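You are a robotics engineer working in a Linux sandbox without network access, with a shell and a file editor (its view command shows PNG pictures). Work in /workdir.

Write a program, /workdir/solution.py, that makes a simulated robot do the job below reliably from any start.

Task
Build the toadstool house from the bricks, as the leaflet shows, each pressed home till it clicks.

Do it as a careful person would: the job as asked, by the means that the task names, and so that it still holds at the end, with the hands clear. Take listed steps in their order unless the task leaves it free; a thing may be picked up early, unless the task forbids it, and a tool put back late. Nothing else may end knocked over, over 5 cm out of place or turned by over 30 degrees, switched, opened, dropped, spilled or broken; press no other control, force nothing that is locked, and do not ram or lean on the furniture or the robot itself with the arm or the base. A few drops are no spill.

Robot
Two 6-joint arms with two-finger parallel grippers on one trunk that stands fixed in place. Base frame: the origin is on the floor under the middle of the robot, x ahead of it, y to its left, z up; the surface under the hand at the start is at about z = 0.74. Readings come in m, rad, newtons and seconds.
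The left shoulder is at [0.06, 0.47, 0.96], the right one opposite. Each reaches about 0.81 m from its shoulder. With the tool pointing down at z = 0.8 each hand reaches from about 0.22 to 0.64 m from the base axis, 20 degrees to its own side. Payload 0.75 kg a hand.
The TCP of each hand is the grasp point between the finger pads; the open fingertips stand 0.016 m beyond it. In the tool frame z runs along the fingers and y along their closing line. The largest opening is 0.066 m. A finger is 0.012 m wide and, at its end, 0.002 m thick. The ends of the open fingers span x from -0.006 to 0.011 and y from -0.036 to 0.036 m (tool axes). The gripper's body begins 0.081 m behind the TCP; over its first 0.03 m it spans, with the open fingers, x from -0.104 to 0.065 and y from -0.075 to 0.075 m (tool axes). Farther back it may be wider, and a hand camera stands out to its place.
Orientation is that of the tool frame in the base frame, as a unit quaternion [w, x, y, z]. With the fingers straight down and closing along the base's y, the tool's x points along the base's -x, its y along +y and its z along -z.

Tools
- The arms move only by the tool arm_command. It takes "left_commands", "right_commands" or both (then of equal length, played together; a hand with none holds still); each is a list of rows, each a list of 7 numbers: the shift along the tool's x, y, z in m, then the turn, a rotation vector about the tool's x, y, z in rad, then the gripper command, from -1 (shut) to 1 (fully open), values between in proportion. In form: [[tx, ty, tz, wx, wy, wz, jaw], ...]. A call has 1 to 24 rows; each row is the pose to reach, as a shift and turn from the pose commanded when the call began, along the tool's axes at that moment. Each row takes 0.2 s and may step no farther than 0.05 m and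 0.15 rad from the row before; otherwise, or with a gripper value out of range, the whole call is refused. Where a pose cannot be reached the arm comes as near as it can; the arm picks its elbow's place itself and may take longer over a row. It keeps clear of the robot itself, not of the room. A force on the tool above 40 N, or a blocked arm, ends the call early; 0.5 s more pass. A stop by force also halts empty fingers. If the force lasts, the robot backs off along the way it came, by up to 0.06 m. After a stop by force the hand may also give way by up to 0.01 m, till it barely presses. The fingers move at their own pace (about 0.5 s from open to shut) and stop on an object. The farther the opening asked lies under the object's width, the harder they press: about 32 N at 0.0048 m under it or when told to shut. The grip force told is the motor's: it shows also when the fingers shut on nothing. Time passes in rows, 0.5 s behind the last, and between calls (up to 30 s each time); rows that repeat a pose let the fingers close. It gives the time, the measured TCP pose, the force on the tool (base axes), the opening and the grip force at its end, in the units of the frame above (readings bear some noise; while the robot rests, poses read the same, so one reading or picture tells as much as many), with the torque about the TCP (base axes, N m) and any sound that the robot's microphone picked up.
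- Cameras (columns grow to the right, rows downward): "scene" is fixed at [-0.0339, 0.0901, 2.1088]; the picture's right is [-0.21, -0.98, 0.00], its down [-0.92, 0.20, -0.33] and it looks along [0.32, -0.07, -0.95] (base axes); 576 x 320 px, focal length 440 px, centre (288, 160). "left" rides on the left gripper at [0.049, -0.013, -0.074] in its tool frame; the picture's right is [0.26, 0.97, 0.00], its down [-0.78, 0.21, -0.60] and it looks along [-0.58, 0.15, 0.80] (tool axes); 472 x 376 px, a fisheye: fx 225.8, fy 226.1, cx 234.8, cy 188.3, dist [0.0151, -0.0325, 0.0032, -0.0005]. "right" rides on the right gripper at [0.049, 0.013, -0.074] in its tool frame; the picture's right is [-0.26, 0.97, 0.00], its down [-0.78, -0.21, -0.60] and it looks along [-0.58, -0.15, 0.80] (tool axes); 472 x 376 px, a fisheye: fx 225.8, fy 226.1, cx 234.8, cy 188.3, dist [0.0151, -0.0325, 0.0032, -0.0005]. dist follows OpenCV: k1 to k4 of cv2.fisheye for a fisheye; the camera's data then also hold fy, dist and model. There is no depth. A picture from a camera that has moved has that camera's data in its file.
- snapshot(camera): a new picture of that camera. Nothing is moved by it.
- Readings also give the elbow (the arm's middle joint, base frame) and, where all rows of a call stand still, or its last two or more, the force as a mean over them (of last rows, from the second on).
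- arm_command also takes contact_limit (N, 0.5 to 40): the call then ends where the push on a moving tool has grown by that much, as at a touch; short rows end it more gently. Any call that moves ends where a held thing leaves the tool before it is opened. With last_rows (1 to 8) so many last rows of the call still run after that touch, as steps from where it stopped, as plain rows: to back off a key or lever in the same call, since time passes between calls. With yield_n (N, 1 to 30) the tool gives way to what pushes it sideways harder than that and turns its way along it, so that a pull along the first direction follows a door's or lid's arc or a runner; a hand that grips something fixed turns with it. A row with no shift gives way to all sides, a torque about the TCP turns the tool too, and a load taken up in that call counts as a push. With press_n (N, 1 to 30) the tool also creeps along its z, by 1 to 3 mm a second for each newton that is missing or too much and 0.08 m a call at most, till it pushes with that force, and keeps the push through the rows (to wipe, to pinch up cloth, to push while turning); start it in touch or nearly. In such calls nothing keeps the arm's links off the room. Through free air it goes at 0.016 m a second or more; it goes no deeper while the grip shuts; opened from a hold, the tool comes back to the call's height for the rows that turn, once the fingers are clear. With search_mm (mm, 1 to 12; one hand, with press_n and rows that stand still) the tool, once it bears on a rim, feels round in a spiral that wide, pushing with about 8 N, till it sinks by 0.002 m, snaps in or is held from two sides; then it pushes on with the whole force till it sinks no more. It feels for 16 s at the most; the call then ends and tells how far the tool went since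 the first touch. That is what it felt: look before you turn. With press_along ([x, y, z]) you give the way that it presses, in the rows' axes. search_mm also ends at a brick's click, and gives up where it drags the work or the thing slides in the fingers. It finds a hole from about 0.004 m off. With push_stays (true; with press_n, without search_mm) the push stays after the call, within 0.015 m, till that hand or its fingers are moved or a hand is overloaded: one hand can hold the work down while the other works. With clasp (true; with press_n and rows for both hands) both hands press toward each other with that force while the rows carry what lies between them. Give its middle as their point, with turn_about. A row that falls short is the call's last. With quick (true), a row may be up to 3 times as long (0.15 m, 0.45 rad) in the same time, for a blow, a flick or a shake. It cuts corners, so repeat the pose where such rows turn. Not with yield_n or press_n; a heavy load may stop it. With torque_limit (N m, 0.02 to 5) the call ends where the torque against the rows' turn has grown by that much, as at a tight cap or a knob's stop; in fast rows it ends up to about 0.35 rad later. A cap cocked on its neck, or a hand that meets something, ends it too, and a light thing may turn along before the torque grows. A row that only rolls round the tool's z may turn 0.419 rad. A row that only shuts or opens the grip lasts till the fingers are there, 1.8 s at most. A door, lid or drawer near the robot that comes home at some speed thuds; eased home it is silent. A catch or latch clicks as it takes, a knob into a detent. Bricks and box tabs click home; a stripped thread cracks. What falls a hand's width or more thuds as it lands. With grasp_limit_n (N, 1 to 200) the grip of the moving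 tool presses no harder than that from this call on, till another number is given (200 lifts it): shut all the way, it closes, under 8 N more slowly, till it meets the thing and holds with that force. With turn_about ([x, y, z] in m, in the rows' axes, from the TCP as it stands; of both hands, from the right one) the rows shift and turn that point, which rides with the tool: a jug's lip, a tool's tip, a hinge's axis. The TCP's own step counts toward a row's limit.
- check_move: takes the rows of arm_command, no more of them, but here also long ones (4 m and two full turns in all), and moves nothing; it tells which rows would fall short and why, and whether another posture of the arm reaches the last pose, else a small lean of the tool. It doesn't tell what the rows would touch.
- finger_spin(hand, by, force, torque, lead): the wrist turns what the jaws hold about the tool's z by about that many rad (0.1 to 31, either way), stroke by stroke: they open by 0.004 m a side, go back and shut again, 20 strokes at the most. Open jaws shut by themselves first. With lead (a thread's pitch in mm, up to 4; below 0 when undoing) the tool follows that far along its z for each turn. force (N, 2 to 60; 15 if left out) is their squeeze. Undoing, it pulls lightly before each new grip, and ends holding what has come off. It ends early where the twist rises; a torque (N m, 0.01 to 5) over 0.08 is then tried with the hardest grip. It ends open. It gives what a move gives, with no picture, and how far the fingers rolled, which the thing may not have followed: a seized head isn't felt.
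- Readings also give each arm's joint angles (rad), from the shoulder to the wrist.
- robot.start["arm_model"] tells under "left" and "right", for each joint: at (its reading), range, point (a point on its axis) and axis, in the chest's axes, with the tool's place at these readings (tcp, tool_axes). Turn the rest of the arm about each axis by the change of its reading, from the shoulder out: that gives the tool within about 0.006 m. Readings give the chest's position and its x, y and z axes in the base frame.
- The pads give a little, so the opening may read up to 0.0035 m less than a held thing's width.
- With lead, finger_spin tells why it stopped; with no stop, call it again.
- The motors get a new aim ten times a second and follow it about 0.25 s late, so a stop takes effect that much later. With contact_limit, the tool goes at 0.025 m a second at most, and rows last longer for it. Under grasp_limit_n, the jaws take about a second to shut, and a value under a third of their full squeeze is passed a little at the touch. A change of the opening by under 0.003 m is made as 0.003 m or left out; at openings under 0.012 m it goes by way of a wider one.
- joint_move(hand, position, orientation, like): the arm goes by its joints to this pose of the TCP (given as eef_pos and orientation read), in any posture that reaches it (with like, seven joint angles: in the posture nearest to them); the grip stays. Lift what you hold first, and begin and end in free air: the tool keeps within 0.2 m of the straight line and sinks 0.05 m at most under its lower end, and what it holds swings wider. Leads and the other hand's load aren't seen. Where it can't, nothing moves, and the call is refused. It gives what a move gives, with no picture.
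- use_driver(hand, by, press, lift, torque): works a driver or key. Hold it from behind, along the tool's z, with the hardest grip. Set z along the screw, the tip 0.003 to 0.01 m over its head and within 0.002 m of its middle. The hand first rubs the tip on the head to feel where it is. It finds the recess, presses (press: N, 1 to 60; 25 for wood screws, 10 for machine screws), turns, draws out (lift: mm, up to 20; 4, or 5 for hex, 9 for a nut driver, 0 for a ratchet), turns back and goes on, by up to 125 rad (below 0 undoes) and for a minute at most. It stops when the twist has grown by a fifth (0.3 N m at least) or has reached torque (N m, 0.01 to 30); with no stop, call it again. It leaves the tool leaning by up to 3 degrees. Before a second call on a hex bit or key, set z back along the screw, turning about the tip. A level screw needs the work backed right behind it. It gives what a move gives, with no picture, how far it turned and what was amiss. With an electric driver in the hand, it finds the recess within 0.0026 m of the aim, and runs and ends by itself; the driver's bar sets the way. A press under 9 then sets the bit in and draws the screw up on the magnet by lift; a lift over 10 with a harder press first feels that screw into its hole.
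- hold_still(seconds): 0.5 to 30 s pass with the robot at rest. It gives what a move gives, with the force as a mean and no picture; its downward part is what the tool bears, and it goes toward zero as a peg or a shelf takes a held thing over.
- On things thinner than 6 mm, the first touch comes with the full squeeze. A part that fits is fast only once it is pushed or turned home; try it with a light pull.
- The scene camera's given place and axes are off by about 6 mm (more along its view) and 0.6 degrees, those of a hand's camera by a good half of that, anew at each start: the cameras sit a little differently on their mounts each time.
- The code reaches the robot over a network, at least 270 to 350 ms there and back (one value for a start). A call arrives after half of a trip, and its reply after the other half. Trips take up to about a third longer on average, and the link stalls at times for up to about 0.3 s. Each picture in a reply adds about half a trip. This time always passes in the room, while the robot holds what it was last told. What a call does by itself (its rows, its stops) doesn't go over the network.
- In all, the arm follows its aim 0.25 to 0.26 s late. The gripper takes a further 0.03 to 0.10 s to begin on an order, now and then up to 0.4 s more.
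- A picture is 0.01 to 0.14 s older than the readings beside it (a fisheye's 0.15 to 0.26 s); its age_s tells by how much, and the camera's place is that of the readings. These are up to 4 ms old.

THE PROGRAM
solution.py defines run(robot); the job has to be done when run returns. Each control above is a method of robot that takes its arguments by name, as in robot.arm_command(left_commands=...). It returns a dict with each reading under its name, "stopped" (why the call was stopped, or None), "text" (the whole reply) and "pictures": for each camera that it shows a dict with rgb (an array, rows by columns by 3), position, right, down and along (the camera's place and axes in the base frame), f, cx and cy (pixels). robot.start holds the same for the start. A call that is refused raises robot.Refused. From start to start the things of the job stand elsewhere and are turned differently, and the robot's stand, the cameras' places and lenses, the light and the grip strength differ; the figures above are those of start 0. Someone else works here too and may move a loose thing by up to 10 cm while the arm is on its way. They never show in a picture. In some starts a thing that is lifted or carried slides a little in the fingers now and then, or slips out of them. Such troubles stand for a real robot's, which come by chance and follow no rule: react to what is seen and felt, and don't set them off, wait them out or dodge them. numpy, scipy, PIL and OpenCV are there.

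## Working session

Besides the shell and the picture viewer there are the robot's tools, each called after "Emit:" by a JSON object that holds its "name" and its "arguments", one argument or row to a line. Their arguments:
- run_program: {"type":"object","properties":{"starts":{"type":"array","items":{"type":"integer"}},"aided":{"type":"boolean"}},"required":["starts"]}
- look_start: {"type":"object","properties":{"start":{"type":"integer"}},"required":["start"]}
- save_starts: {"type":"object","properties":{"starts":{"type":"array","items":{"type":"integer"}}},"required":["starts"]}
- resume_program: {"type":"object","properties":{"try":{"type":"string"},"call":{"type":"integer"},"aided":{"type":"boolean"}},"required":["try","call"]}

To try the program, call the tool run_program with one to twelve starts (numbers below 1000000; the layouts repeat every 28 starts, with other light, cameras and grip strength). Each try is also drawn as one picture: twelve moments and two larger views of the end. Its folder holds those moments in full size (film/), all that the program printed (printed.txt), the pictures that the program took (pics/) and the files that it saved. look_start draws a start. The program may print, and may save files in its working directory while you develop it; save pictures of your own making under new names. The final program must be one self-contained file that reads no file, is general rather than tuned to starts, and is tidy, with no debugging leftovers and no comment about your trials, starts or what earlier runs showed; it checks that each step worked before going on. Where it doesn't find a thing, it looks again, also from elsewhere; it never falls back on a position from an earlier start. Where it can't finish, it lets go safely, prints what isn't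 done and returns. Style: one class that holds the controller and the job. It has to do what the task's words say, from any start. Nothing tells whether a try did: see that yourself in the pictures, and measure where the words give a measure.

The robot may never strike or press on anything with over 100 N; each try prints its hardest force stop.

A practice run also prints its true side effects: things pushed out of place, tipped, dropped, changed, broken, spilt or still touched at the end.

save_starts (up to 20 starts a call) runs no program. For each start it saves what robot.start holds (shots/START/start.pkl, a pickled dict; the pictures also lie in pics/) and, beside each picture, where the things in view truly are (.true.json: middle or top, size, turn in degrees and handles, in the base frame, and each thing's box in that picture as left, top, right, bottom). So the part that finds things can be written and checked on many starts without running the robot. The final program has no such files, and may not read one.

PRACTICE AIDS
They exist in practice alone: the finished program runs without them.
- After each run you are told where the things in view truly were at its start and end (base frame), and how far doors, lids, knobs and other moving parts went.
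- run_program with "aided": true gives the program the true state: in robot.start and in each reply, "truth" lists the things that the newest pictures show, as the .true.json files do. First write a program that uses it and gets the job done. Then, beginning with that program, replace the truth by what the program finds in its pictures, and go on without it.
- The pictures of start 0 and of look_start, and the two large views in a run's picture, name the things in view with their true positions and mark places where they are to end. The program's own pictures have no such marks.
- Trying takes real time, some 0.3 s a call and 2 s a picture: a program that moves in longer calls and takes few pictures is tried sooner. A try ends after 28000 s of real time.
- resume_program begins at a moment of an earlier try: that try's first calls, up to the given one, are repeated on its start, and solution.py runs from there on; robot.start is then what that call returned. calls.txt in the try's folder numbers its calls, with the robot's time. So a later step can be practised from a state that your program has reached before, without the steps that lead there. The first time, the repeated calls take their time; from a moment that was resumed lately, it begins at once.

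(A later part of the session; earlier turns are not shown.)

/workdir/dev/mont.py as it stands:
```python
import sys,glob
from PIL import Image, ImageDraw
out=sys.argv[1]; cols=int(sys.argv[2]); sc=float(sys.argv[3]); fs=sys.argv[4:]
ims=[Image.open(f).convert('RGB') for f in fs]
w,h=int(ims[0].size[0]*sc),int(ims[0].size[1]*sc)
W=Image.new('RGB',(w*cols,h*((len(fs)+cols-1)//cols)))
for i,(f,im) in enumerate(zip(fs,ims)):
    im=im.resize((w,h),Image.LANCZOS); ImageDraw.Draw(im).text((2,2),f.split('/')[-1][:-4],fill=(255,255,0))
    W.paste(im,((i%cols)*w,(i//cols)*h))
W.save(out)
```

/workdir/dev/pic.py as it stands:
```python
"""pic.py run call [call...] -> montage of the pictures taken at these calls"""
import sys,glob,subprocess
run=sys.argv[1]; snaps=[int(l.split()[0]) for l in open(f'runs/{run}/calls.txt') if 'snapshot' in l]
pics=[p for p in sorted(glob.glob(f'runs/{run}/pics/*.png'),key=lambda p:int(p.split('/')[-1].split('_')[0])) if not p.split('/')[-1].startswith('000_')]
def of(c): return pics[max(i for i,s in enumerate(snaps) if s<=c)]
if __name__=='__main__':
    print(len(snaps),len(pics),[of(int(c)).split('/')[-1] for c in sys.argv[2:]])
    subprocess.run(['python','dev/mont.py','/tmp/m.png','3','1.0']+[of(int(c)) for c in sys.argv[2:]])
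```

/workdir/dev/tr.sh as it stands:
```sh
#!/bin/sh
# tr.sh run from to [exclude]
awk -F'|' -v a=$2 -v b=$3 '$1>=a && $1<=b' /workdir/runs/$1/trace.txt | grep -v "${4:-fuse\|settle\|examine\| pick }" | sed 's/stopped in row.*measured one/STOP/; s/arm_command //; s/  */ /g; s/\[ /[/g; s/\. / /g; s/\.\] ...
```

Emit:
{"name": "run_program", "arguments": {
  "starts": [41,48,52,33,38,43,44,50,51,53,55,56]
}}

```text
start 41: the program ran to its end; ended at 1051 s after 564 calls; force stops 0; side effects: none; picture: runs/033_start41/film.png
truly, at the start (base frame, m): green base plate middle [0.56, 0.068, 0.745], turned -67.0 degrees; white two-by-two brick middle [0.343, 0.023, 0.752], turned 132.0 degrees; white two-by-two brick middle [0.519, -0.18, 0.752], turned -166.0 degrees; yellow two-by-two brick middle [0.318, -0.102, 0.752], turned -138.0 degrees; yellow two-by-two brick middle [0.273, 0.032, 0.752], turned 8.0 degrees; white two-by-six arch brick middle [0.457, -0.106, 0.752], turned 177.0 degrees; red two-by-four brick middle [0.368, 0.237, 0.752], turned 5.0 degrees; red two-by-four brick middle [0.526, -0.277, 0.752], turned 110.0 degrees; white two-by-two brick middle [0.285, 0.094, 0.752], turned 146.0 degrees; red two-by-two brick middle [0.422, 0.022, 0.752], turned -82.0 degrees; red two-by-two sloped brick middle [0.3, 0.2, 0.752], turned -170.0 degrees; red two-by-two sloped brick middle [0.345, -0.173, 0.752], turned -158.0 degrees; red two-by-two brick middle [0.436, 0.314, 0.752], turned 89.0 degrees; red two-by-two sloped brick middle [0.36, -0.317, 0.752], turned -27.0 degrees; white two-by-two sloped brick middle [0.615, 0.188, 0.752], turned -76.0 degrees; red two-by-four building plate middle [0.554, 0.431, 0.745], turned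 -20.0 degrees
truly, at the end (base frame, m): green base plate middle [0.476, 0.198, 0.745], turned -106.0 degrees; white two-by-two brick middle [0.5, 0.225, 0.758], turned -106.0 degrees; white two-by-two brick middle [0.495, 0.21, 0.835], turned -16.0 degrees; yellow two-by-two brick middle [0.482, 0.163, 0.777], turned 164.0 degrees; yellow two-by-two brick middle [0.5, 0.225, 0.777], turned 164.0 degrees; white two-by-six arch brick middle [0.491, 0.194, 0.797], turned -106.0 degrees; red two-by-four brick middle [0.499, 0.225, 0.816], turned 74.0 degrees; red two-by-four brick middle [0.482, 0.163, 0.816], turned 74.0 degrees; white two-by-two brick middle [0.482, 0.163, 0.758], turned 74.0 degrees; red two-by-two sloped brick middle [0.504, 0.24, 0.835], turned 74.0 degrees; red two-by-two sloped brick middle [0.477, 0.148, 0.835], turned -106.0 degrees; red two-by-two brick middle [0.486, 0.179, 0.835], turned -16.0 degrees; red two-by-two sloped brick middle [0.499, 0.225, 0.854], turned 74.0 degrees; white two-by-two sloped brick middle [0.481, 0.163, 0.854], turned -106.0 degrees; red two-by-four building plate middle [0.49, 0.194, 0.867], turned -106.0 degrees; orange round brick middle [0.458, 0.253, 0.758], turned 74.0 degrees
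The house is built.

start 48: the program ran to its end; ended at 1346 s after 800 calls; force stops 0; side effects: none; picture: runs/033_start48/film.png
truly, at the start (base frame, m): green base plate middle [0.396, 0.281, 0.745], turned -108.0 degrees; white two-by-two brick middle [0.465, 0.029, 0.752], turned -79.0 degrees; white two-by-two brick middle [0.383, -0.072, 0.752], turned -105.0 degrees; yellow two-by-two brick middle [0.477, -0.187, 0.752], turned 145.0 degrees; yellow two-by-two brick middle [0.345, 0.122, 0.752], turned -60.0 degrees; white two-by-six arch brick middle [0.59, -0.211, 0.752], turned -113.0 degrees; red two-by-four brick middle [0.558, 0.07, 0.752], turned -170.0 degrees; red two-by-four brick middle [0.64, -0.315, 0.752], turned 120.0 degrees; white two-by-two brick middle [0.43, -0.321, 0.752], turned 87.0 degrees; red two-by-two brick middle [0.539, 0.325, 0.752], turned 63.0 degrees; red two-by-two sloped brick middle [0.378, -0.003, 0.752], turned 10.0 degrees; red two-by-two sloped brick middle [0.345, -0.286, 0.752], turned 103.0 degrees; red two-by-two brick middle [0.364, 0.447, 0.752], turned 10.0 degrees; red two-by-two sloped brick middle [0.532, -0.112, 0.752], turned -82.0 degrees; white two-by-two sloped brick middle [0.271, 0.418, 0.752], turned 111.0 degrees; red two-by-four building plate middle [0.448, 0.429, 0.745], turned -23.0 degrees
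truly, at the end (base frame, m): green base plate middle [0.382, 0.295, 0.745], turned -108.0 degrees; white two-by-two brick middle [0.407, 0.32, 0.758], turned 72.0 degrees; white two-by-two brick middle [0.387, 0.259, 0.758], turned 162.0 degrees; yellow two-by-two brick middle [0.387, 0.259, 0.777], turned 72.0 degrees; yellow two-by-two brick middle [0.407, 0.32, 0.777], turned 72.0 degrees; white two-by-six arch brick middle [0.397, 0.29, 0.796], turned -108.0 degrees; red two-by-four brick middle [0.407, 0.32, 0.816], turned -108.0 degrees; red two-by-four brick middle [0.387, 0.259, 0.816], turned -108.0 degrees; white two-by-two brick middle [0.402, 0.305, 0.835], turned -108.0 degrees; red two-by-two brick middle [0.392, 0.275, 0.835], turned -108.0 degrees; red two-by-two sloped brick middle [0.412, 0.336, 0.835], turned 72.0 degrees; red two-by-two sloped brick middle [0.407, 0.32, 0.854], turned 72.0 degrees; red two-by-two sloped brick middle [0.383, 0.244, 0.835], turned -108.0 degrees; white two-by-two sloped brick middle [0.388, 0.259, 0.854], turned -108.0 degrees; red two-by-four building plate middle [0.397, 0.29, 0.867], turned -108.0 degrees; orange round brick middle [0.366, 0.35, 0.758], turned -108.0 degrees
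With 13 of 17 bricks built in: the white slope isn't found
The house is built.

start 52: the program ran to its end; ended at 1452 s after 903 calls; force stops 0; side effects: toadstool on the floor; picture: runs/033_start52/film.png
truly, at the start (base frame, m): green base plate middle [0.561, 0.038, 0.745], turned -90.0 degrees; white two-by-two brick middle [0.4, -0.076, 0.752], turned -12.0 degrees; white two-by-two brick middle [0.618, -0.068, 0.752], turned 169.0 degrees; yellow two-by-two brick middle [0.468, -0.059, 0.752], turned 86.0 degrees; yellow two-by-two brick middle [0.672, 0.158, 0.752], turned 94.0 degrees; white two-by-six arch brick middle [0.564, -0.187, 0.752], turned 169.0 degrees; red two-by-four brick middle [0.409, 0.222, 0.752], turned -138.0 degrees; red two-by-four brick middle [0.509, -0.281, 0.752], turned 112.0 degrees; white two-by-two brick middle [0.586, -0.306, 0.752], turned -69.0 degrees; red two-by-two brick middle [0.577, 0.392, 0.752], turned -92.0 degrees; red two-by-two sloped brick middle [0.481, 0.198, 0.752], turned 117.0 degrees; red two-by-two sloped brick middle [0.452, 0.02, 0.752], turned -151.0 degrees; red two-by-two brick middle [0.736, 0.328, 0.752], turned 103.0 degrees; red two-by-two sloped brick middle [0.711, -0.135, 0.752], turned -35.0 degrees; white two-by-two sloped brick middle [0.416, 0.093, 0.752], turned -174.0 degrees; red two-by-four building plate middle [0.377, 0.003, 0.745], turned -160.0 degrees
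truly, at the end (base frame, m): green base plate middle [0.499, 0.187, 0.745], turned -120.0 degrees; white two-by-two brick middle [0.529, 0.206, 0.758], turned 60.0 degrees; white two-by-two brick middle [0.497, 0.151, 0.758], turned 150.0 degrees; yellow two-by-two brick middle [0.497, 0.151, 0.777], turned -30.0 degrees; yellow two-by-two brick middle [0.529, 0.206, 0.777], turned 150.0 degrees; red two-by-four brick middle [0.409, 0.222, 0.752], turned -138.0 degrees; red two-by-four brick middle [0.509, -0.281, 0.752], turned 112.0 degrees; white two-by-two brick middle [0.586, -0.306, 0.752], turned -69.0 degrees; red two-by-two brick middle [0.577, 0.392, 0.752], turned -92.0 degrees; red two-by-two sloped brick middle [0.531, 0.344, 0.752], turned -167.0 degrees; red two-by-two sloped brick middle [0.452, 0.02, 0.752], turned -151.0 degrees; red two-by-two brick middle [0.736, 0.328, 0.752], turned 103.0 degrees; red two-by-two sloped brick middle [0.711, -0.135, 0.752], turned -35.0 degrees; white two-by-two sloped brick middle [0.42, 0.093, 0.752], turned -172.0 degrees; red two-by-four building plate middle [0.377, 0.003, 0.745], turned -160.0 degrees; orange round brick middle [0.546, 0.271, 0.752], turned -166.0 degrees
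With 4 of 17 bricks built in: the white arch isn't found
With 4 of 17 bricks built in: the white arch isn't found
With 4 of 17 bricks built in: the white arch isn't found
With 4 of 17 bricks built in: the white arch isn't found
With 4 of 17 bricks built in: the white arch isn't found
With 4 of 17 bricks built in: the white arch isn't found
Not built in: white arch, red 2x4, red 2x4, white 2x2, red 2x2, red slope, red slope, red 2x2, red slope, white slope, red flat, orange round, blue round

start 33: the program ran to its end; ended at 1110 s after 621 calls; force stops 0; side effects: none; picture: runs/033_start33/film.png
truly, at the start (base frame, m): green base plate middle [0.414, 0.056, 0.745], turned 41.0 degrees; white two-by-two brick middle [0.582, -0.02, 0.752], turned -149.0 degrees; white two-by-two brick middle [0.335, -0.27, 0.752], turned -53.0 degrees; yellow two-by-two brick middle [0.332, -0.113, 0.752], turned -6.0 degrees; yellow two-by-two brick middle [0.557, 0.415, 0.752], turned -90.0 degrees; white two-by-six arch brick middle [0.45, -0.19, 0.752], turned -141.0 degrees; red two-by-four brick middle [0.53, 0.303, 0.752], turned -36.0 degrees; red two-by-four brick middle [0.578, 0.047, 0.752], turned 5.0 degrees; white two-by-two brick middle [0.452, -0.334, 0.752], turned -38.0 degrees; red two-by-two brick middle [0.286, 0.243, 0.752], turned -166.0 degrees; red two-by-two sloped brick middle [0.327, 0.398, 0.752], turned -125.0 degrees; red two-by-two sloped brick middle [0.377, -0.367, 0.752], turned 114.0 degrees; red two-by-two brick middle [0.348, 0.222, 0.752], turned -78.0 degrees; red two-by-two sloped brick middle [0.453, -0.27, 0.752], turned -72.0 degrees; white two-by-two sloped brick middle [0.555, 0.127, 0.752], turned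 140.0 degrees; red two-by-four building plate middle [0.432, 0.184, 0.745], turned 69.0 degrees
truly, at the end (base frame, m): green base plate middle [0.403, 0.072, 0.745], turned 37.0 degrees; white two-by-two brick middle [0.438, 0.078, 0.758], turned -53.0 degrees; white two-by-two brick middle [0.387, 0.04, 0.758], turned -143.0 degrees; yellow two-by-two brick middle [0.387, 0.04, 0.777], turned -143.0 degrees; yellow two-by-two brick middle [0.438, 0.078, 0.777], turned -53.0 degrees; white two-by-six arch brick middle [0.412, 0.059, 0.796], turned -143.0 degrees; red two-by-four brick middle [0.387, 0.04, 0.816], turned -143.0 degrees; red two-by-four brick middle [0.438, 0.079, 0.816], turned 37.0 degrees; white two-by-two brick middle [0.425, 0.069, 0.835], turned 37.0 degrees; red two-by-two brick middle [0.412, 0.059, 0.854], turned 127.0 degrees; red two-by-two sloped brick middle [0.45, 0.088, 0.835], turned 37.0 degrees; red two-by-two sloped brick middle [0.437, 0.079, 0.854], turned 37.0 degrees; red two-by-two brick middle [0.399, 0.05, 0.835], turned -143.0 degrees; red two-by-two sloped brick middle [0.374, 0.03, 0.835], turned -143.0 degrees; white two-by-two sloped brick middle [0.386, 0.04, 0.854], turned -143.0 degrees; red two-by-four building plate middle [0.412, 0.06, 0.867], turned 37.0 degrees
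The house is built.

start 38: the program ran to its end; ended at 1173 s after 673 calls; force stops 0; side effects: none; picture: runs/033_start38/film.png
truly, at the start (base frame, m): green base plate middle [0.397, 0.103, 0.745], turned 3.0 degrees; white two-by-two brick middle [0.646, -0.212, 0.752], turned 168.0 degrees; white two-by-two brick middle [0.345, -0.332, 0.752], turned 134.0 degrees; yellow two-by-two brick middle [0.27, -0.061, 0.752], turned 42.0 degrees; yellow two-by-two brick middle [0.343, 0.197, 0.752], turned -40.0 degrees; white two-by-six arch brick middle [0.36, -0.065, 0.752], turned 26.0 degrees; red two-by-four brick middle [0.448, -0.123, 0.752], turned -101.0 degrees; red two-by-four brick middle [0.531, -0.006, 0.752], turned 152.0 degrees; white two-by-two brick middle [0.324, -0.134, 0.752], turned 177.0 degrees; red two-by-two brick middle [0.536, 0.173, 0.752], turned 21.0 degrees; red two-by-two sloped brick middle [0.409, 0.311, 0.752], turned 44.0 degrees; red two-by-two sloped brick middle [0.286, -0.202, 0.752], turned 175.0 degrees; red two-by-two brick middle [0.452, 0.194, 0.752], turned -143.0 degrees; red two-by-two sloped brick middle [0.466, -0.244, 0.752], turned -33.0 degrees; white two-by-two sloped brick middle [0.407, 0.42, 0.752], turned -165.0 degrees; red two-by-four building plate middle [0.505, 0.277, 0.745], turned 163.0 degrees
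truly, at the end (base frame, m): green base plate middle [0.396, 0.112, 0.745], turned -1.0 degrees; white two-by-two brick middle [0.411, 0.096, 0.835], turned -91.0 degrees; white two-by-two brick middle [0.363, 0.096, 0.758], turned -1.0 degrees; yellow two-by-two brick middle [0.363, 0.096, 0.777], turned -91.0 degrees; yellow two-by-two brick middle [0.427, 0.096, 0.777], turned -1.0 degrees; white two-by-six arch brick middle [0.395, 0.096, 0.797], turned -1.0 degrees; red two-by-four brick middle [0.363, 0.096, 0.816], turned 179.0 degrees; red two-by-four brick middle [0.427, 0.096, 0.816], turned 179.0 degrees; white two-by-two brick middle [0.427, 0.096, 0.758], turned 179.0 degrees; red two-by-two brick middle [0.395, 0.096, 0.854], turned -91.0 degrees; red two-by-two sloped brick middle [0.443, 0.095, 0.835], turned -1.0 degrees; red two-by-two sloped brick middle [0.347, 0.096, 0.835], turned 179.0 degrees; red two-by-two brick middle [0.379, 0.096, 0.835], turned -1.0 degrees; red two-by-two sloped brick middle [0.427, 0.095, 0.854], turned -1.0 degrees; white two-by-two sloped brick middle [0.363, 0.096, 0.854], turned 179.0 degrees; red two-by-four building plate middle [0.395, 0.096, 0.867], turned -1.0 degrees
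The house is built.

start 43: the program ran to its end; ended at 1102 s after 616 calls; force stops 0; side effects: none; picture: runs/033_start43/film.png
truly, at the start (base frame, m): green base plate middle [0.494, 0.017, 0.745], turned -143.0 degrees; white two-by-two brick middle [0.458, -0.365, 0.752], turned -174.0 degrees; white two-by-two brick middle [0.537, -0.186, 0.752], turned 55.0 degrees; yellow two-by-two brick middle [0.433, -0.098, 0.752], turned -44.0 degrees; yellow two-by-two brick middle [0.492, 0.251, 0.752], turned 77.0 degrees; white two-by-six arch brick middle [0.365, -0.182, 0.752], turned 81.0 degrees; red two-by-four brick middle [0.321, 0.081, 0.752], turned 55.0 degrees; red two-by-four brick middle [0.295, -0.296, 0.752], turned 87.0 degrees; white two-by-two brick middle [0.597, -0.246, 0.752], turned -34.0 degrees; red two-by-two brick middle [0.539, 0.359, 0.752], turned -101.0 degrees; red two-by-two sloped brick middle [0.324, 0.324, 0.752], turned -124.0 degrees; red two-by-two sloped brick middle [0.566, -0.125, 0.752], turned 84.0 degrees; red two-by-two brick middle [0.31, -0.061, 0.752], turned -16.0 degrees; red two-by-two sloped brick middle [0.29, -0.141, 0.752], turned 11.0 degrees; white two-by-two sloped brick middle [0.474, 0.467, 0.752], turned 115.0 degrees; red two-by-four building plate middle [0.446, 0.166, 0.745], turned -24.0 degrees
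truly, at the end (base frame, m): green base plate middle [0.436, 0.108, 0.745], turned -136.0 degrees; white two-by-two brick middle [0.459, 0.108, 0.835], turned -46.0 degrees; white two-by-two brick middle [0.47, 0.119, 0.758], turned 134.0 degrees; yellow two-by-two brick middle [0.424, 0.074, 0.777], turned -136.0 degrees; yellow two-by-two brick middle [0.47, 0.119, 0.777], turned 134.0 degrees; white two-by-six arch brick middle [0.447, 0.096, 0.796], turned 44.0 degrees; red two-by-four brick middle [0.47, 0.119, 0.816], turned -136.0 degrees; red two-by-four brick middle [0.424, 0.074, 0.816], turned 44.0 degrees; white two-by-two brick middle [0.424, 0.074, 0.758], turned -136.0 degrees; red two-by-two brick middle [0.447, 0.096, 0.854], turned 135.0 degrees; red two-by-two sloped brick middle [0.481, 0.13, 0.835], turned 44.0 degrees; red two-by-two sloped brick middle [0.47, 0.119, 0.854], turned 44.0 degrees; red two-by-two brick middle [0.436, 0.085, 0.835], turned -46.0 degrees; red two-by-two sloped brick middle [0.413, 0.063, 0.835], turned -136.0 degrees; white two-by-two sloped brick middle [0.424, 0.074, 0.854], turned -135.0 degrees; red two-by-four building plate middle [0.447, 0.096, 0.867], turned -136.0 degrees
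The house is built.

start 44: the program ran to its end; ended at 1146 s after 624 calls; force stops 1, the hardest at 40 N; side effects: none; picture: runs/033_start44/film.png
truly, at the start (base frame, m): green base plate middle [0.321, -0.118, 0.745], turned -150.0 degrees; white two-by-two brick middle [0.517, 0.005, 0.752], turned 138.0 degrees; white two-by-two brick middle [0.457, -0.309, 0.752], turned 130.0 degrees; yellow two-by-two brick middle [0.419, -0.387, 0.752], turned -39.0 degrees; yellow two-by-two brick middle [0.526, 0.114, 0.752], turned 133.0 degrees; white two-by-six arch brick middle [0.398, 0.057, 0.752], turned 71.0 degrees; red two-by-four brick middle [0.43, 0.397, 0.752], turned -115.0 degrees; red two-by-four brick middle [0.452, -0.164, 0.752], turned -4.0 degrees; white two-by-two brick middle [0.526, -0.136, 0.752], turned 120.0 degrees; red two-by-two brick middle [0.419, 0.296, 0.752], turned 35.0 degrees; red two-by-two sloped brick middle [0.491, 0.216, 0.752], turned 135.0 degrees; red two-by-two sloped brick middle [0.323, -0.381, 0.752], turned -142.0 degrees; red two-by-two brick middle [0.35, 0.223, 0.752], turned -38.0 degrees; red two-by-two sloped brick middle [0.467, -0.066, 0.752], turned -77.0 degrees; white two-by-two sloped brick middle [0.271, 0.129, 0.752], turned -104.0 degrees; red two-by-four building plate middle [0.271, 0.328, 0.745], turned 166.0 degrees
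truly, at the end (base frame, m): green base plate middle [0.398, 0.072, 0.745], turned -144.0 degrees; white two-by-two brick middle [0.433, 0.078, 0.758], turned -144.0 degrees; white two-by-two brick middle [0.42, 0.068, 0.835], turned -54.0 degrees; yellow two-by-two brick middle [0.381, 0.041, 0.777], turned -144.0 degrees; yellow two-by-two brick middle [0.433, 0.078, 0.777], turned -54.0 degrees; white two-by-six arch brick middle [0.407, 0.059, 0.796], turned 36.0 degrees; red two-by-four brick middle [0.433, 0.078, 0.816], turned -144.0 degrees; red two-by-four brick middle [0.381, 0.041, 0.816], turned 36.0 degrees; white two-by-two brick middle [0.381, 0.041, 0.758], turned -54.0 degrees; red two-by-two brick middle [0.407, 0.059, 0.854], turned -54.0 degrees; red two-by-two sloped brick middle [0.446, 0.087, 0.835], turned 36.0 degrees; red two-by-two sloped brick middle [0.433, 0.078, 0.854], turned 36.0 degrees; red two-by-two brick middle [0.394, 0.05, 0.835], turned -144.0 degrees; red two-by-two sloped brick middle [0.368, 0.031, 0.835], turned -144.0 degrees; white two-by-two sloped brick middle [0.381, 0.04, 0.854], turned -145.0 degrees; red two-by-four building plate middle [0.407, 0.059, 0.867], turned 36.0 degrees
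With 2 of 17 bricks built in: the brick has shifted in the fingers
With 7 of 17 bricks built in: the right arm was stopped: stopped in row 1 (right hand): the force on the tool passed its limit at 40 N (the readings are from after the stop); the commanded pose is now the measured one
The house is built.

start 50: the program ran to its end; ended at 1356 s after 742 calls; force stops 0; side effects: none; picture: runs/033_start50/film.png
truly, at the start (base frame, m): green base plate middle [0.518, 0.038, 0.745], turned -31.0 degrees; white two-by-two brick middle [0.375, 0.091, 0.752], turned -82.0 degrees; white two-by-two brick middle [0.602, -0.076, 0.752], turned 110.0 degrees; yellow two-by-two brick middle [0.411, -0.19, 0.752], turned -106.0 degrees; yellow two-by-two brick middle [0.373, 0.199, 0.752], turned 55.0 degrees; white two-by-six arch brick middle [0.412, -0.398, 0.752], turned -122.0 degrees; red two-by-four brick middle [0.481, -0.128, 0.752], turned -33.0 degrees; red two-by-four brick middle [0.499, 0.185, 0.752], turned 168.0 degrees; white two-by-two brick middle [0.305, -0.113, 0.752], turned -85.0 degrees; red two-by-two brick middle [0.454, 0.277, 0.752], turned 64.0 degrees; red two-by-two sloped brick middle [0.316, 0.103, 0.752], turned -180.0 degrees; red two-by-two sloped brick middle [0.502, -0.214, 0.752], turned 51.0 degrees; red two-by-two brick middle [0.295, 0.172, 0.752], turned 175.0 degrees; red two-by-two sloped brick middle [0.525, -0.318, 0.752], turned 160.0 degrees; white two-by-two sloped brick middle [0.645, 0.334, 0.752], turned 149.0 degrees; red two-by-four building plate middle [0.357, 0.314, 0.745], turned -20.0 degrees
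truly, at the end (base frame, m): green base plate middle [0.423, 0.085, 0.745], turned -12.0 degrees; white two-by-two brick middle [0.451, 0.062, 0.758], turned 167.0 degrees; white two-by-two brick middle [0.435, 0.066, 0.835], turned -102.0 degrees; yellow two-by-two brick middle [0.388, 0.076, 0.777], turned 78.0 degrees; yellow two-by-two brick middle [0.451, 0.062, 0.777], turned 77.0 degrees; white two-by-six arch brick middle [0.42, 0.069, 0.796], turned 168.0 degrees; red two-by-four brick middle [0.388, 0.076, 0.816], turned -13.0 degrees; red two-by-four brick middle [0.451, 0.062, 0.816], turned 168.0 degrees; white two-by-two brick middle [0.388, 0.076, 0.758], turned 78.0 degrees; red two-by-two brick middle [0.42, 0.069, 0.854], turned -103.0 degrees; red two-by-two sloped brick middle [0.467, 0.059, 0.835], turned -12.0 degrees; red two-by-two sloped brick middle [0.373, 0.08, 0.835], turned 167.0 degrees; red two-by-two brick middle [0.404, 0.073, 0.835], turned 77.0 degrees; red two-by-two sloped brick middle [0.451, 0.062, 0.854], turned -12.0 degrees; white two-by-two sloped brick middle [0.388, 0.076, 0.854], turned 167.0 degrees; red two-by-four building plate middle [0.42, 0.069, 0.867], turned 167.0 degrees
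The house is built.

start 51: the program ran to its end; ended at 2091 s after 1317 calls; force stops 2, the hardest at 40 N; side effects: none; picture: runs/033_start51/film.png
truly, at the start (base frame, m): green base plate middle [0.505, -0.055, 0.745], turned 10.0 degrees; white two-by-two brick middle [0.299, 0.144, 0.752], turned 13.0 degrees; white two-by-two brick middle [0.331, -0.116, 0.752], turned 66.0 degrees; yellow two-by-two brick middle [0.351, 0.089, 0.752], turned -98.0 degrees; yellow two-by-two brick middle [0.309, 0.217, 0.752], turned 14.0 degrees; white two-by-six arch brick middle [0.402, -0.323, 0.752], turned -46.0 degrees; red two-by-four brick middle [0.343, 0.434, 0.752], turned -87.0 degrees; red two-by-four brick middle [0.564, 0.179, 0.752], turned 84.0 degrees; white two-by-two brick middle [0.39, -0.09, 0.752], turned 72.0 degrees; red two-by-two brick middle [0.507, 0.397, 0.752], turned 62.0 degrees; red two-by-two sloped brick middle [0.461, 0.139, 0.752], turned 163.0 degrees; red two-by-two sloped brick middle [0.277, 0.034, 0.752], turned 106.0 degrees; red two-by-two brick middle [0.572, 0.271, 0.752], turned 144.0 degrees; red two-by-two sloped brick middle [0.547, -0.195, 0.752], turned 31.0 degrees; white two-by-two sloped brick middle [0.464, 0.533, 0.752], turned 63.0 degrees; red two-by-four building plate middle [0.473, 0.33, 0.745], turned -165.0 degrees
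truly, at the end (base frame, m): green base plate middle [0.451, 0.138, 0.745], turned 35.0 degrees; white two-by-two brick middle [0.486, 0.143, 0.758], turned 124.0 degrees; white two-by-two brick middle [0.473, 0.134, 0.835], turned 125.0 degrees; yellow two-by-two brick middle [0.486, 0.143, 0.777], turned -55.0 degrees; yellow two-by-two brick middle [0.433, 0.107, 0.777], turned -55.0 degrees; white two-by-six arch brick middle [0.46, 0.125, 0.797], turned 35.0 degrees; red two-by-four brick middle [0.433, 0.107, 0.816], turned -145.0 degrees; red two-by-four brick middle [0.486, 0.143, 0.816], turned -145.0 degrees; white two-by-two brick middle [0.433, 0.107, 0.758], turned -55.0 degrees; red two-by-two brick middle [0.459, 0.125, 0.854], turned -55.0 degrees; red two-by-two sloped brick middle [0.499, 0.152, 0.835], turned 34.0 degrees; red two-by-two sloped brick middle [0.42, 0.098, 0.835], turned -145.0 degrees; red two-by-two brick middle [0.446, 0.116, 0.835], turned 35.0 degrees; red two-by-two sloped brick middle [0.486, 0.143, 0.854], turned 35.0 degrees; white two-by-two sloped brick middle [0.433, 0.107, 0.854], turned -145.0 degrees; red two-by-four building plate middle [0.465, 0.363, 0.745], turned 165.0 degrees
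With 5 of 17 bricks built in: the brick has shifted in the fingers
With 14 of 17 bricks built in: the brick doesn't go onto its studs
With 14 of 17 bricks built in: the brick doesn't go onto its studs
While pressing: the left arm was stopped: stopped in row 3 (left hand): the force on the tool passed its limit at 40 N (the readings are from after the stop); the commanded pose is now the measured one
With 14 of 17 bricks built in: the brick doesn't go onto its studs
With 14 of 17 bricks built in: the brick has shifted in the fingers
With 14 of 17 bricks built in: the brick doesn't go onto its studs
While pressing: the left arm was stopped: stopped in row 3 (left hand): the force on the tool passed its limit at 40 N (the readings are from after the stop); the commanded pose is now the measured one
With 14 of 17 bricks built in: the brick has shifted in the fingers
Not built in: red flat, orange round, blue round

start 53: the program ran to its end; ended at 1162 s after 657 calls; force stops 0; side effects: none; picture: runs/033_start53/film.png
truly, at the start (base frame, m): green base plate middle [0.524, -0.068, 0.745], turned 1.0 degrees; white two-by-two brick middle [0.472, 0.084, 0.752], turned -156.0 degrees; white two-by-two brick middle [0.39, -0.125, 0.752], turned -28.0 degrees; yellow two-by-two brick middle [0.339, -0.301, 0.752], turned 59.0 degrees; yellow two-by-two brick middle [0.344, 0.157, 0.752], turned 89.0 degrees; white two-by-six arch brick middle [0.643, -0.244, 0.752], turned 57.0 degrees; red two-by-four brick middle [0.301, 0.082, 0.752], turned -81.0 degrees; red two-by-four brick middle [0.511, -0.346, 0.752], turned 3.0 degrees; white two-by-two brick middle [0.431, -0.257, 0.752], turned 139.0 degrees; red two-by-two brick middle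 [0.532, 0.339, 0.752], turned -136.0 degrees; red two-by-two sloped brick middle [0.489, 0.154, 0.752], turned 162.0 degrees; red two-by-two sloped brick middle [0.363, -0.051, 0.752], turned 46.0 degrees; red two-by-two brick middle [0.374, 0.251, 0.752], turned -160.0 degrees; red two-by-two sloped brick middle [0.356, -0.208, 0.752], turned -177.0 degrees; white two-by-two sloped brick middle [0.559, 0.226, 0.752], turned -113.0 degrees; red two-by-four building plate middle [0.336, 0.388, 0.745], turned 114.0 degrees
truly, at the end (base frame, m): green base plate middle [0.494, -0.202, 0.745], turned -7.0 degrees; yellow two-by-two brick middle [0.465, -0.182, 0.777], turned 173.0 degrees; white two-by-six arch brick middle [0.496, -0.186, 0.797], turned -7.0 degrees; red two-by-four brick middle [0.465, -0.182, 0.816], turned 173.0 degrees; white two-by-two brick middle [0.465, -0.182, 0.758], turned -97.0 degrees; red two-by-two sloped brick middle [0.465, -0.182, 0.854], turned 173.0 degrees; red two-by-two sloped brick middle [0.544, -0.191, 0.835], turned -7.0 degrees; red two-by-two sloped brick middle [0.449, -0.18, 0.835], turned 173.0 degrees; white two-by-two sloped brick middle [0.528, -0.189, 0.854], turned -7.0 degrees; red two-by-four building plate middle [0.496, -0.185, 0.867], turned -7.0 degrees; orange round brick middle [0.443, -0.228, 0.758], turned -97.0 degrees; blue round brick middle [0.538, -0.239, 0.758], turned -97.0 degrees
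The house is built.

start 55: the program ran to its end; ended at 1055 s after 624 calls; force stops 0; side effects: none; picture: runs/033_start55/film.png
truly, at the start (base frame, m): green base plate middle [0.385, -0.056, 0.745], turned 83.0 degrees; white two-by-two brick middle [0.452, -0.269, 0.752], turned -5.0 degrees; white two-by-two brick middle [0.276, -0.172, 0.752], turned 179.0 degrees; yellow two-by-two brick middle [0.28, 0.122, 0.752], turned -161.0 degrees; yellow two-by-two brick middle [0.395, 0.234, 0.752], turned -137.0 degrees; white two-by-six arch brick middle [0.376, -0.188, 0.752], turned -40.0 degrees; red two-by-four brick middle [0.314, 0.409, 0.752], turned 16.0 degrees; red two-by-four brick middle [0.506, -0.339, 0.752], turned 57.0 degrees; white two-by-two brick middle [0.451, 0.108, 0.752], turned -8.0 degrees; red two-by-two brick middle [0.338, 0.344, 0.752], turned -47.0 degrees; red two-by-two sloped brick middle [0.314, 0.221, 0.752], turned -18.0 degrees; red two-by-two sloped brick middle [0.305, -0.342, 0.752], turned 90.0 degrees; red two-by-two brick middle [0.451, 0.317, 0.752], turned 85.0 degrees; red two-by-two sloped brick middle [0.288, -0.026, 0.752], turned 113.0 degrees; white two-by-two sloped brick middle [0.533, 0.452, 0.752], turned 34.0 degrees; red two-by-four building plate middle [0.537, 0.307, 0.745], turned 83.0 degrees
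truly, at the end (base frame, m): green base plate middle [0.389, 0.057, 0.745], turned 44.0 degrees; white two-by-two brick middle [0.377, 0.023, 0.758], turned 134.0 degrees; yellow two-by-two brick middle [0.423, 0.068, 0.777], turned -46.0 degrees; yellow two-by-two brick middle [0.377, 0.023, 0.777], turned 134.0 degrees; white two-by-six arch brick middle [0.4, 0.046, 0.796], turned 44.0 degrees; red two-by-four brick middle [0.423, 0.068, 0.816], turned 44.0 degrees; red two-by-four brick middle [0.377, 0.023, 0.816], turned 44.0 degrees; white two-by-two brick middle [0.423, 0.068, 0.758], turned 44.0 degrees; red two-by-two brick middle [0.4, 0.046, 0.854], turned -136.0 degrees; red two-by-two sloped brick middle [0.365, 0.012, 0.835], turned -136.0 degrees; red two-by-two sloped brick middle [0.423, 0.068, 0.854], turned 44.0 degrees; red two-by-two brick middle [0.388, 0.035, 0.835], turned -46.0 degrees; red two-by-two sloped brick middle [0.434, 0.079, 0.835], turned 44.0 degrees; white two-by-two sloped brick middle [0.377, 0.023, 0.854], turned -136.0 degrees; red two-by-four building plate middle [0.4, 0.046, 0.867], turned 44.0 degrees; orange round brick middle [0.401, 0.114, 0.758], turned 134.0 degrees
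With 0 of 17 bricks built in: the fingers haven't got hold of the brick
The house is built.

start 56: the program ran to its end; ended at 1154 s after 651 calls; force stops 0; side effects: none; picture: runs/033_start56/film.png
truly, at the start (base frame, m): green base plate middle [0.45, 0.014, 0.745], turned -88.0 degrees; white two-by-two brick middle [0.516, -0.12, 0.752], turned 61.0 degrees; white two-by-two brick middle [0.301, -0.157, 0.752], turned 113.0 degrees; yellow two-by-two brick middle [0.295, -0.282, 0.752], turned 61.0 degrees; yellow two-by-two brick middle [0.587, 0.064, 0.752], turned -63.0 degrees; white two-by-six arch brick middle [0.407, -0.416, 0.752], turned -120.0 degrees; red two-by-four brick middle [0.335, 0.002, 0.752], turned 12.0 degrees; red two-by-four brick middle [0.52, -0.314, 0.752], turned 89.0 degrees; white two-by-two brick middle [0.532, 0.015, 0.752], turned -176.0 degrees; red two-by-two brick middle [0.475, 0.175, 0.752], turned 73.0 degrees; red two-by-two sloped brick middle [0.416, 0.422, 0.752], turned 8.0 degrees; red two-by-two sloped brick middle [0.379, -0.217, 0.752], turned 18.0 degrees; red two-by-two brick middle [0.343, 0.07, 0.752], turned -44.0 degrees; red two-by-two sloped brick middle [0.619, -0.247, 0.752], turned -17.0 degrees; white two-by-two sloped brick middle [0.579, 0.179, 0.752], turned -78.0 degrees; red two-by-four building plate middle [0.381, 0.168, 0.745], turned -147.0 degrees
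truly, at the end (base frame, m): green base plate middle [0.427, -0.105, 0.745], turned -88.0 degrees; white two-by-two brick middle [0.442, -0.073, 0.758], turned 92.0 degrees; white two-by-two brick middle [0.444, -0.137, 0.758], turned 2.0 degrees; yellow two-by-two brick middle [0.442, -0.073, 0.777], turned 92.0 degrees; yellow two-by-two brick middle [0.444, -0.137, 0.777], turned -178.0 degrees; white two-by-six arch brick middle [0.443, -0.105, 0.796], turned 92.0 degrees; red two-by-four brick middle [0.442, -0.073, 0.816], turned 92.0 degrees; red two-by-four brick middle [0.445, -0.137, 0.816], turned -88.0 degrees; white two-by-two brick middle [0.443, -0.089, 0.835], turned -178.0 degrees; red two-by-two sloped brick middle [0.443, -0.073, 0.854], turned 92.0 degrees; red two-by-two sloped brick middle [0.442, -0.057, 0.835], turned 92.0 degrees; red two-by-two brick middle [0.444, -0.121, 0.835], turned -178.0 degrees; red two-by-two sloped brick middle [0.445, -0.153, 0.835], turned -88.0 degrees; white two-by-two sloped brick middle [0.445, -0.137, 0.854], turned -88.0 degrees; red two-by-four building plate middle [0.444, -0.105, 0.867], turned -88.0 degrees; orange round brick middle [0.394, -0.058, 0.758], turned -178.0 degrees
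The house is built.
```

```bash
cd /workdir; export OMP_NUM_THREADS=1 OPENBLAS_NUM_THREADS=1; grep -n "STEP\|arch" runs/033_start52/trace.txt | cut -c1-170 | head -50
```

```text
3:10| STEP 1 white 2x2 10.8 clicks 0 
50:30| examine white [ 588.9 -189.2] [('arch', 224, 0.61, 0.94), ('2x2', 148, 0.55, 0.83), ('slope', 124, 0.58, 0.79)]
51:30| fuse white arch [ 0.  -0.   1.   0.  -0.1  0. ] chi 0.1 match 0.61 col 0.94 n 236
58:34| examine white [ 569.2 -185.4] [('arch', 318, 0.7, 0.84), ('2x2', 137, 0.64, 0.55), ('slope', 98, 0.57, 0.55)]
59:34| fuse white arch [ 0.   0.   1.4  0.5  0.2 -0. ] chi 0.3 match 0.70 col 0.84 n 385
65:36| examine white [401.3 -75. ] [('2x2', 177, 0.69, 0.88), ('slope', 148, 0.69, 0.87), ('arch', -126, 0.15, 0.31)]
70:36| MAP [('w2x2', [590, -304]), ('r2x4', [513, -279]), ('rslope', [715, -132]), ('w2x2', [621, -65]), ('warch', [568, -185]), ('r2x2', [733, 339]), ('r2x2', [573, 400]
89:54| MAP [('gbase', [561, 43]), ('w2x2', [589, -304]), ('r2x4', [512, -280]), ('rslope', [714, -131]), ('w2x2', [621, -64]), ('warch', [567, -185]), ('r2x2', [733, 337]
109:76| examine white [400.1 -73.3] [('2x2', 174, 0.81, 0.71), ('slope', 126, 0.68, 0.7), ('arch', -76, 0.16, 0.48)]
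155:127| STEP 2 white 2x2 235.3 clicks 1 
157:130| examine white [619.7 -63.9] [('2x2', 151, 0.66, 0.7), ('slope', 108, 0.54, 0.7), ('arch', -48, 0.17, 0.44)]
184:164| STEP 3 yellow 2x2 302.1 clicks 2 
204:184| STEP 4 yellow 2x2 334.3 clicks 3 
210:187| examine white [414.5  96.5] [('slope', 50, 0.44, 0.46), ('2x2', -7, 0.31, 0.4), ('arch', -45, 0.18, 0.59)]
231:216| STEP 5 white arch 397.4 clicks 4 
232:216| BRING white arch [ 566. -185.] right 0.2 0.0 [360.  64.] 1.16
233:219| examine white [ 566. -185.] [('arch', 330, 0.74, 0.87), ('2x2', 133, 0.61, 0.62), ('slope', 95, 0.51, 0.62)]
234:219| fuse white arch [-0.  -0.   0.2 -0.8 -0.2 -0. ] chi 0.5 match 0.74 col 0.87 n 362
240:232| untracked white arch [359.4  64.3] match 0.19 col 0.27 n 365
241:232| examine white [359.4  64.3] [('slope', -48, 0.11, 0.1), ('2x2', -71, 0.15, 0.12), ('arch', -177, 0.17, 0.17)]
242:232| forget white arch
248:236| examine white [423.4  98.8] [('slope', 124, 0.68, 0.65), ('2x2', 66, 0.39, 0.68), ('arch', -97, 0.15, 0.44)]
307:325| examine white [348.3 595.3] [('slope', -30, 0.19, 0.18), ('2x2', -62, 0.16, 0.18), ('arch', -124, 0.21, 0.13)]
311:346| MAP [('gbase', [498, 193]), ('w2x2', [589, -302]), ('r2x4', [512, -278]), ('rslope', [714, -130]), ('r2x2', [734, 338]), ('r2x2', [573, 401]), ('oround', [544, 2
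312:346| MISHAP the white arch isn't found 
316:354| examine white [350.6  95.6] [('slope', -20, 0.14, 0.32), ('2x2', -54, 0.11, 0.32), ('arch', -129, 0.14, 0.45)]
368:456| MAP [('gbase', [499, 193]), ('w2x2', [589, -303]), ('r2x4', [512, -278]), ('rslope', [714, -131]), ('r2x2', [734, 338]), ('r2x2', [574, 401]), ('oround', [544, 2
369:456| MISHAP the white arch isn't found 
420:531| examine white [341.2 269.5] [('slope', -31, 0.14, 0.24), ('2x2', -70, 0.07, 0.25), ('arch', -149, 0.11, 0.38)]
431:569| MAP [('gbase', [499, 193]), ('w2x2', [589, -302]), ('r2x4', [512, -278]), ('rslope', [714, -131]), ('r2x2', [734, 339]), ('r2x2', [574, 401]), ('oround', [544, 2
432:569| MISHAP the white arch isn't found 
436:577| examine white [358.9 119.8] [('slope', -10, 0.14, 0.43), ('2x2', -44, 0.11, 0.4), ('arch', -165, 0.14, 0.47)]
493:664| examine white [347.2 593.5] [('slope', -33, 0.17, 0.18), ('2x2', -57, 0.17, 0.18), ('arch', -126, 0.21, 0.13)]
496:685| MAP [('gbase', [499, 193]), ('w2x2', [589, -302]), ('r2x4', [512, -278]), ('rslope', [714, -131]), ('r2x2', [735, 339]), ('r2x2', [574, 401]), ('oround', [544, 2
497:685| MISHAP the white arch isn't found 
501:693| examine white [350.8  95. ] [('slope', -19, 0.15, 0.35), ('2x2', -48, 0.12, 0.35), ('arch', -124, 0.15, 0.47)]
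548:762| examine white [348.8 586.9] [('slope', -25, 0.27, 0.12), ('2x2', -53, 0.22, 0.14), ('arch', -133, 0.22, 0.13)]
554:789| MAP [('gbase', [499, 193]), ('w2x2', [589, -303]), ('r2x4', [512, -278]), ('rslope', [714, -131]), ('r2x2', [735, 339]), ('r2x2', [574, 401]), ('oround', [545, 2
555:789| MISHAP the white arch isn't found 
613:898| MAP [('gbase', [499, 193]), ('w2x2', [589, -303]), ('r2x4', [512, -278]), ('rslope', [714, -131]), ('r2x2', [735, 339]), ('r2x2', [574, 401]), ('oround', [545, 2
614:898| MISHAP the white arch isn't found 
```

```bash
cd /workdir; grep "STEP 1[45]" runs/033_start51/trace.txt; n=$(grep "STEP 15" runs/033_start51/trace.txt | cut -d'|' -f1); W=170 dev/tr.sh 033_start51 $n $((n+75)) 'settle\| pick \|examine\|fuse [rwyob]'
```

```text
524| STEP 14 white slope 907.1 clicks 13 
544| STEP 15 red flat 946.3 clicks 14 
544| fuse green base [-0.7 1.1 0.6 0.3 0.2 -0.3] chi 4.1 match 0.84 col 0.94 n 1421
544| seat [0 -0 0.3 0 0 -0 ] match 0.84 col 0.91 n 126
544| STEP 15 red flat 946.3 clicks 14 
550| gripped 30.700000000000003
555| held [-0.4 0.1 -0.1 -0 -0 0 ] match 0.68 0.68 0.69 tilted by [-0 -0.1 -0.1 -0.3 0.2 -0.1]
555| fuse green base [-0.1 0.5 -0.7 -0.3 0 -0.2] chi 2.1 match 0.76 col 0.92 n 1144
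557| held [-0 0 -0 0 -0 0] match 0.72 0.71 0.73 tilted by [-0.1 -0.2 -0.2 -0.4 0.3 -0.1]
557| fuse green base [0.2 -0.5 0.2 -0.5 -0.3 -0 ] chi 8.3 match 0.75 col 0.95 n 1078
561| TRY 7 [-4.4 0.2 44.3 -5.6 0.7 -1.3] [-0.9, 1.5, 11.3]
562| press 13 [-5.2 1 41.3 -4.6 1.2 1.9] [3.4, -3.6, 19.0]
563| press 19 [-6.2 -0.1 40.3 -4.7 0.8 1.2] [2.1, -1.5, 22.8]
566| held [-0 0 -0 0 -0 -0] match 0.72 0.70 0.72 tilted by [-0 0 0.1 -0.1 -0.1 0.3]
566| fuse green base [0.1 -0.3 -0.4 -0.4 -0.2 0.1] chi 7.1 match 0.73 col 0.93 n 1109
566| raised 8.263336680442212
570| TRY 7 [-5.2 -0.1 44.7 -12 -0.3 0.8] [-2.9, 3.5, 10.4]
571| press 13 [-5.9 0.1 43.9 -12 -0.3 0.8] [0.6, -0.5, 16.5]
572| press 19 [-6.2 1.1 41.7 -11.6 -0.2 0.8] [-4.4, 4.7, 17.6]
575| held [-0 0 -0 -0 -0 -0] match 0.72 0.72 0.73 tilted by [0 0 0.3 -0.2 -0.2 0.2]
575| fuse green base [0.2 0.3 0.1 0.1 0 -0.1] chi 0.3 match 0.74 col 0.93 n 1087
575| raised 7.597763769501165
576| TRY 7 [-1.5 -0.6 40.7 -15.2 -0.4 1.7] [-4.4, 3.3, 9.6]
577| press 13 [-3 1.2 40.2 -15.1 0.2 1.5] [-5.4, 5.7, 13.6]
578| press 19 [-3 1.2 40.2 -15.1 0.2 1.5] [-3.5, 3.5, 19.3]
581| held [-0 0 -0 -0 -0 -0] match 0.72 0.73 0.76 tilted by [0 0.1 0.4 -0.3 -0 0.2]
581| fuse green base [0.3 -0.3 0.6 0.1 -0.1 0.3] chi 0.6 match 0.75 col 0.91 n 1136
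581| raised 8.927771931274474
584| held [-0 0 -0 0 -0 -0] match 0.75 0.73 0.77 tilted by [-0 -0.1 0.2 -0.6 0.2 -0 ]
584| fuse green base [-0.3 -0.1 0.4 -0.4 -0.3 0 ] chi 7.6 match 0.71 col 0.86 n 1129
586| held [-0 0 -0 0 -0 -0] match 0.73 0.74 0.76 tilted by [0 0 0.3 -0.4 0 0.1]
586| fuse green base [0.8 -0.5 0.9 -0.6 -0.5 -0.2] chi 18.6 match 0.73 col 0.91 n 1064
593| TRY 7 [5.7 7.6 40.2 -4.7 -0.6 -0.2] [-9.3, 7.9, 7.5]
594| press 13 [5 7.9 38.1 -5.1 0.1 -0.6] [-1.4, 0.3, 14.1]
595| press 19 [4.9 8.3 37.3 -4.8 -0.6 -0.2] [2.7, -1.6, 20.0]
598| held [-0 0 -0 0 0 -0] match 0.71 0.74 0.75 tilted by [-0 -0.1 0.4 -0.3 0.2 0 ]
598| fuse green base [0.3 -0.1 0.4 -0.1 -0.2 0.1] chi 1.6 match 0.72 col 0.93 n 1064
598| raised 8.472059711114088
608| TRY 7 [-3.4 4 35.4 -7.6 0.8 -1.2] [-7.8, 5.4, 6.4]
609| press 13 [-4.9 4.2 35.3 -7.8 1.8 -1.7] [2.8, -1.5, 16.9]
610| press 19 [-4.7 4.2 34.5 -7.9 1.9 -0.8] [1.0, -2.0, 22.0]
611| press 25 [-5.8 6.6 29.3 -6.7 2.1 -0.8] [2.9, -1.2, 26.5]
612| press 30 [-4.1 7.5 22.5 -5.8 0.4 -0.8] [4.3, -4.8, 30.0]
613| press 32 [-5.6 5.2 15.5 -6.2 1.2 -1.2] [3.7, -3.5, 29.9]
614| CLIPPED time_s: 1052.2
615| press 35 [0.2 2 1.7 -7.5 1.8 -1.1] [-0.3, -0.1, -0.4]
616| held [0 -0 -4.1 -0 -0 -0.3] match 0.22 0.76 0.76 tilted by [-0.1 -0.1 -0.1 -0.2 0.2 -0 ]
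616| fuse green base [0.4 -1 0.4 -0.3 -0.3 0.1] chi 4.6 match 0.76 col 0.91 n 1121
616| sunk [0.1 0.4 4.2 0.8 0.3 0 ]
618| held [0 0 -0 0 -0 0] match 0.75 0.75 0.76 tilted by [-0 -0.2 -0.2 -0.4 0.3 -0.2]
618| fuse green base [-0.4 1.1 0.1 0.1 0.1 -0.1] chi 2.2 match 0.73 col 0.94 n 1055
618| raised 7.667962528455141
```

```bash
cd /workdir; export OMP_NUM_THREADS=1 OPENBLAS_NUM_THREADS=1; W=170 dev/tr.sh 033_start52 216 236 'settle\|fuse'; sed -n 217,236p runs/033_start52/calls.txt | cut -c1-100; python dev/pic.py 033_start52 219 232 234; cp /tmp/m.png /tmp/m1.png; ls runs/033_start52/film; python dev/pic.py 033_start51 544 555 557 566 586 616
```

```text
216| seat [-0 0 0.2 -0 -0 0 ] match 0.75 col 1.00 n 155
216| STEP 5 white arch 397.4 clicks 4 
216| BRING white arch [566 -185] right 0.2 0.0 [360 64] 1.16
219| examine white [566 -185] [('arch', 330, 0.74, 0.87), ('2x2', 133, 0.61, 0.62), ('slope', 95, 0.51, 0.62)]
221| pick [0.4 1.7 -0.7 0 0 0 ] [np.float64(0.0038), np.float64(0.0)]
222| gripped 30.4
226| put [-0.6 0.3 1.3 0.2 0.2 0.1]
227| ** None thud
232| untracked white arch [359.4 64.3] match 0.19 col 0.27 n 365
232| examine white [359.4 64.3] [('slope', -48, 0.11, 0.1), ('2x2', -71, 0.15, 0.12), ('arch', -177, 0.17, 0.17)]
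232| forget white arch
236| untracked white slope [423.4 98.8] match 0.33 col 0.75 n 144
236| examine white [423.4 98.8] [('slope', 124, 0.68, 0.65), ('2x2', 66, 0.39, 0.68), ('arch', -97, 0.15, 0.44)]
217 404.2 s arm_command
218 408.2 s arm_command
219 408.5 s snapshot
220 411.2 s arm_command
221 412.9 s arm_command
222 414.1 s arm_command
223 416.0 s arm_command
224 417.5 s arm_command
225 421.1 s arm_command
226 422.7 s arm_command
227 424.3 s arm_command
228 425.9 s arm_command
229 427.8 s arm_command
230 432.6 s arm_command
231 436.5 s arm_command
232 436.8 s snapshot
233 442.5 s arm_command
234 442.9 s snapshot
235 448.5 s arm_command
236 448.9 s snapshot
371 371 ['259_right.png', '273_left.png', '275_scene.png']
00_0s.png
01_44s.png
02_100s.png
03_155s.png
04_244s.png
05_384s.png
06_579s.png
07_688s.png
08_821s.png
09_1007s.png
10_1249s.png
11_1452s.png
216 216 ['600_left.png', '611_left.png', '613_left.png', '623_left.png', '643_left.png', '674_left.png']
```

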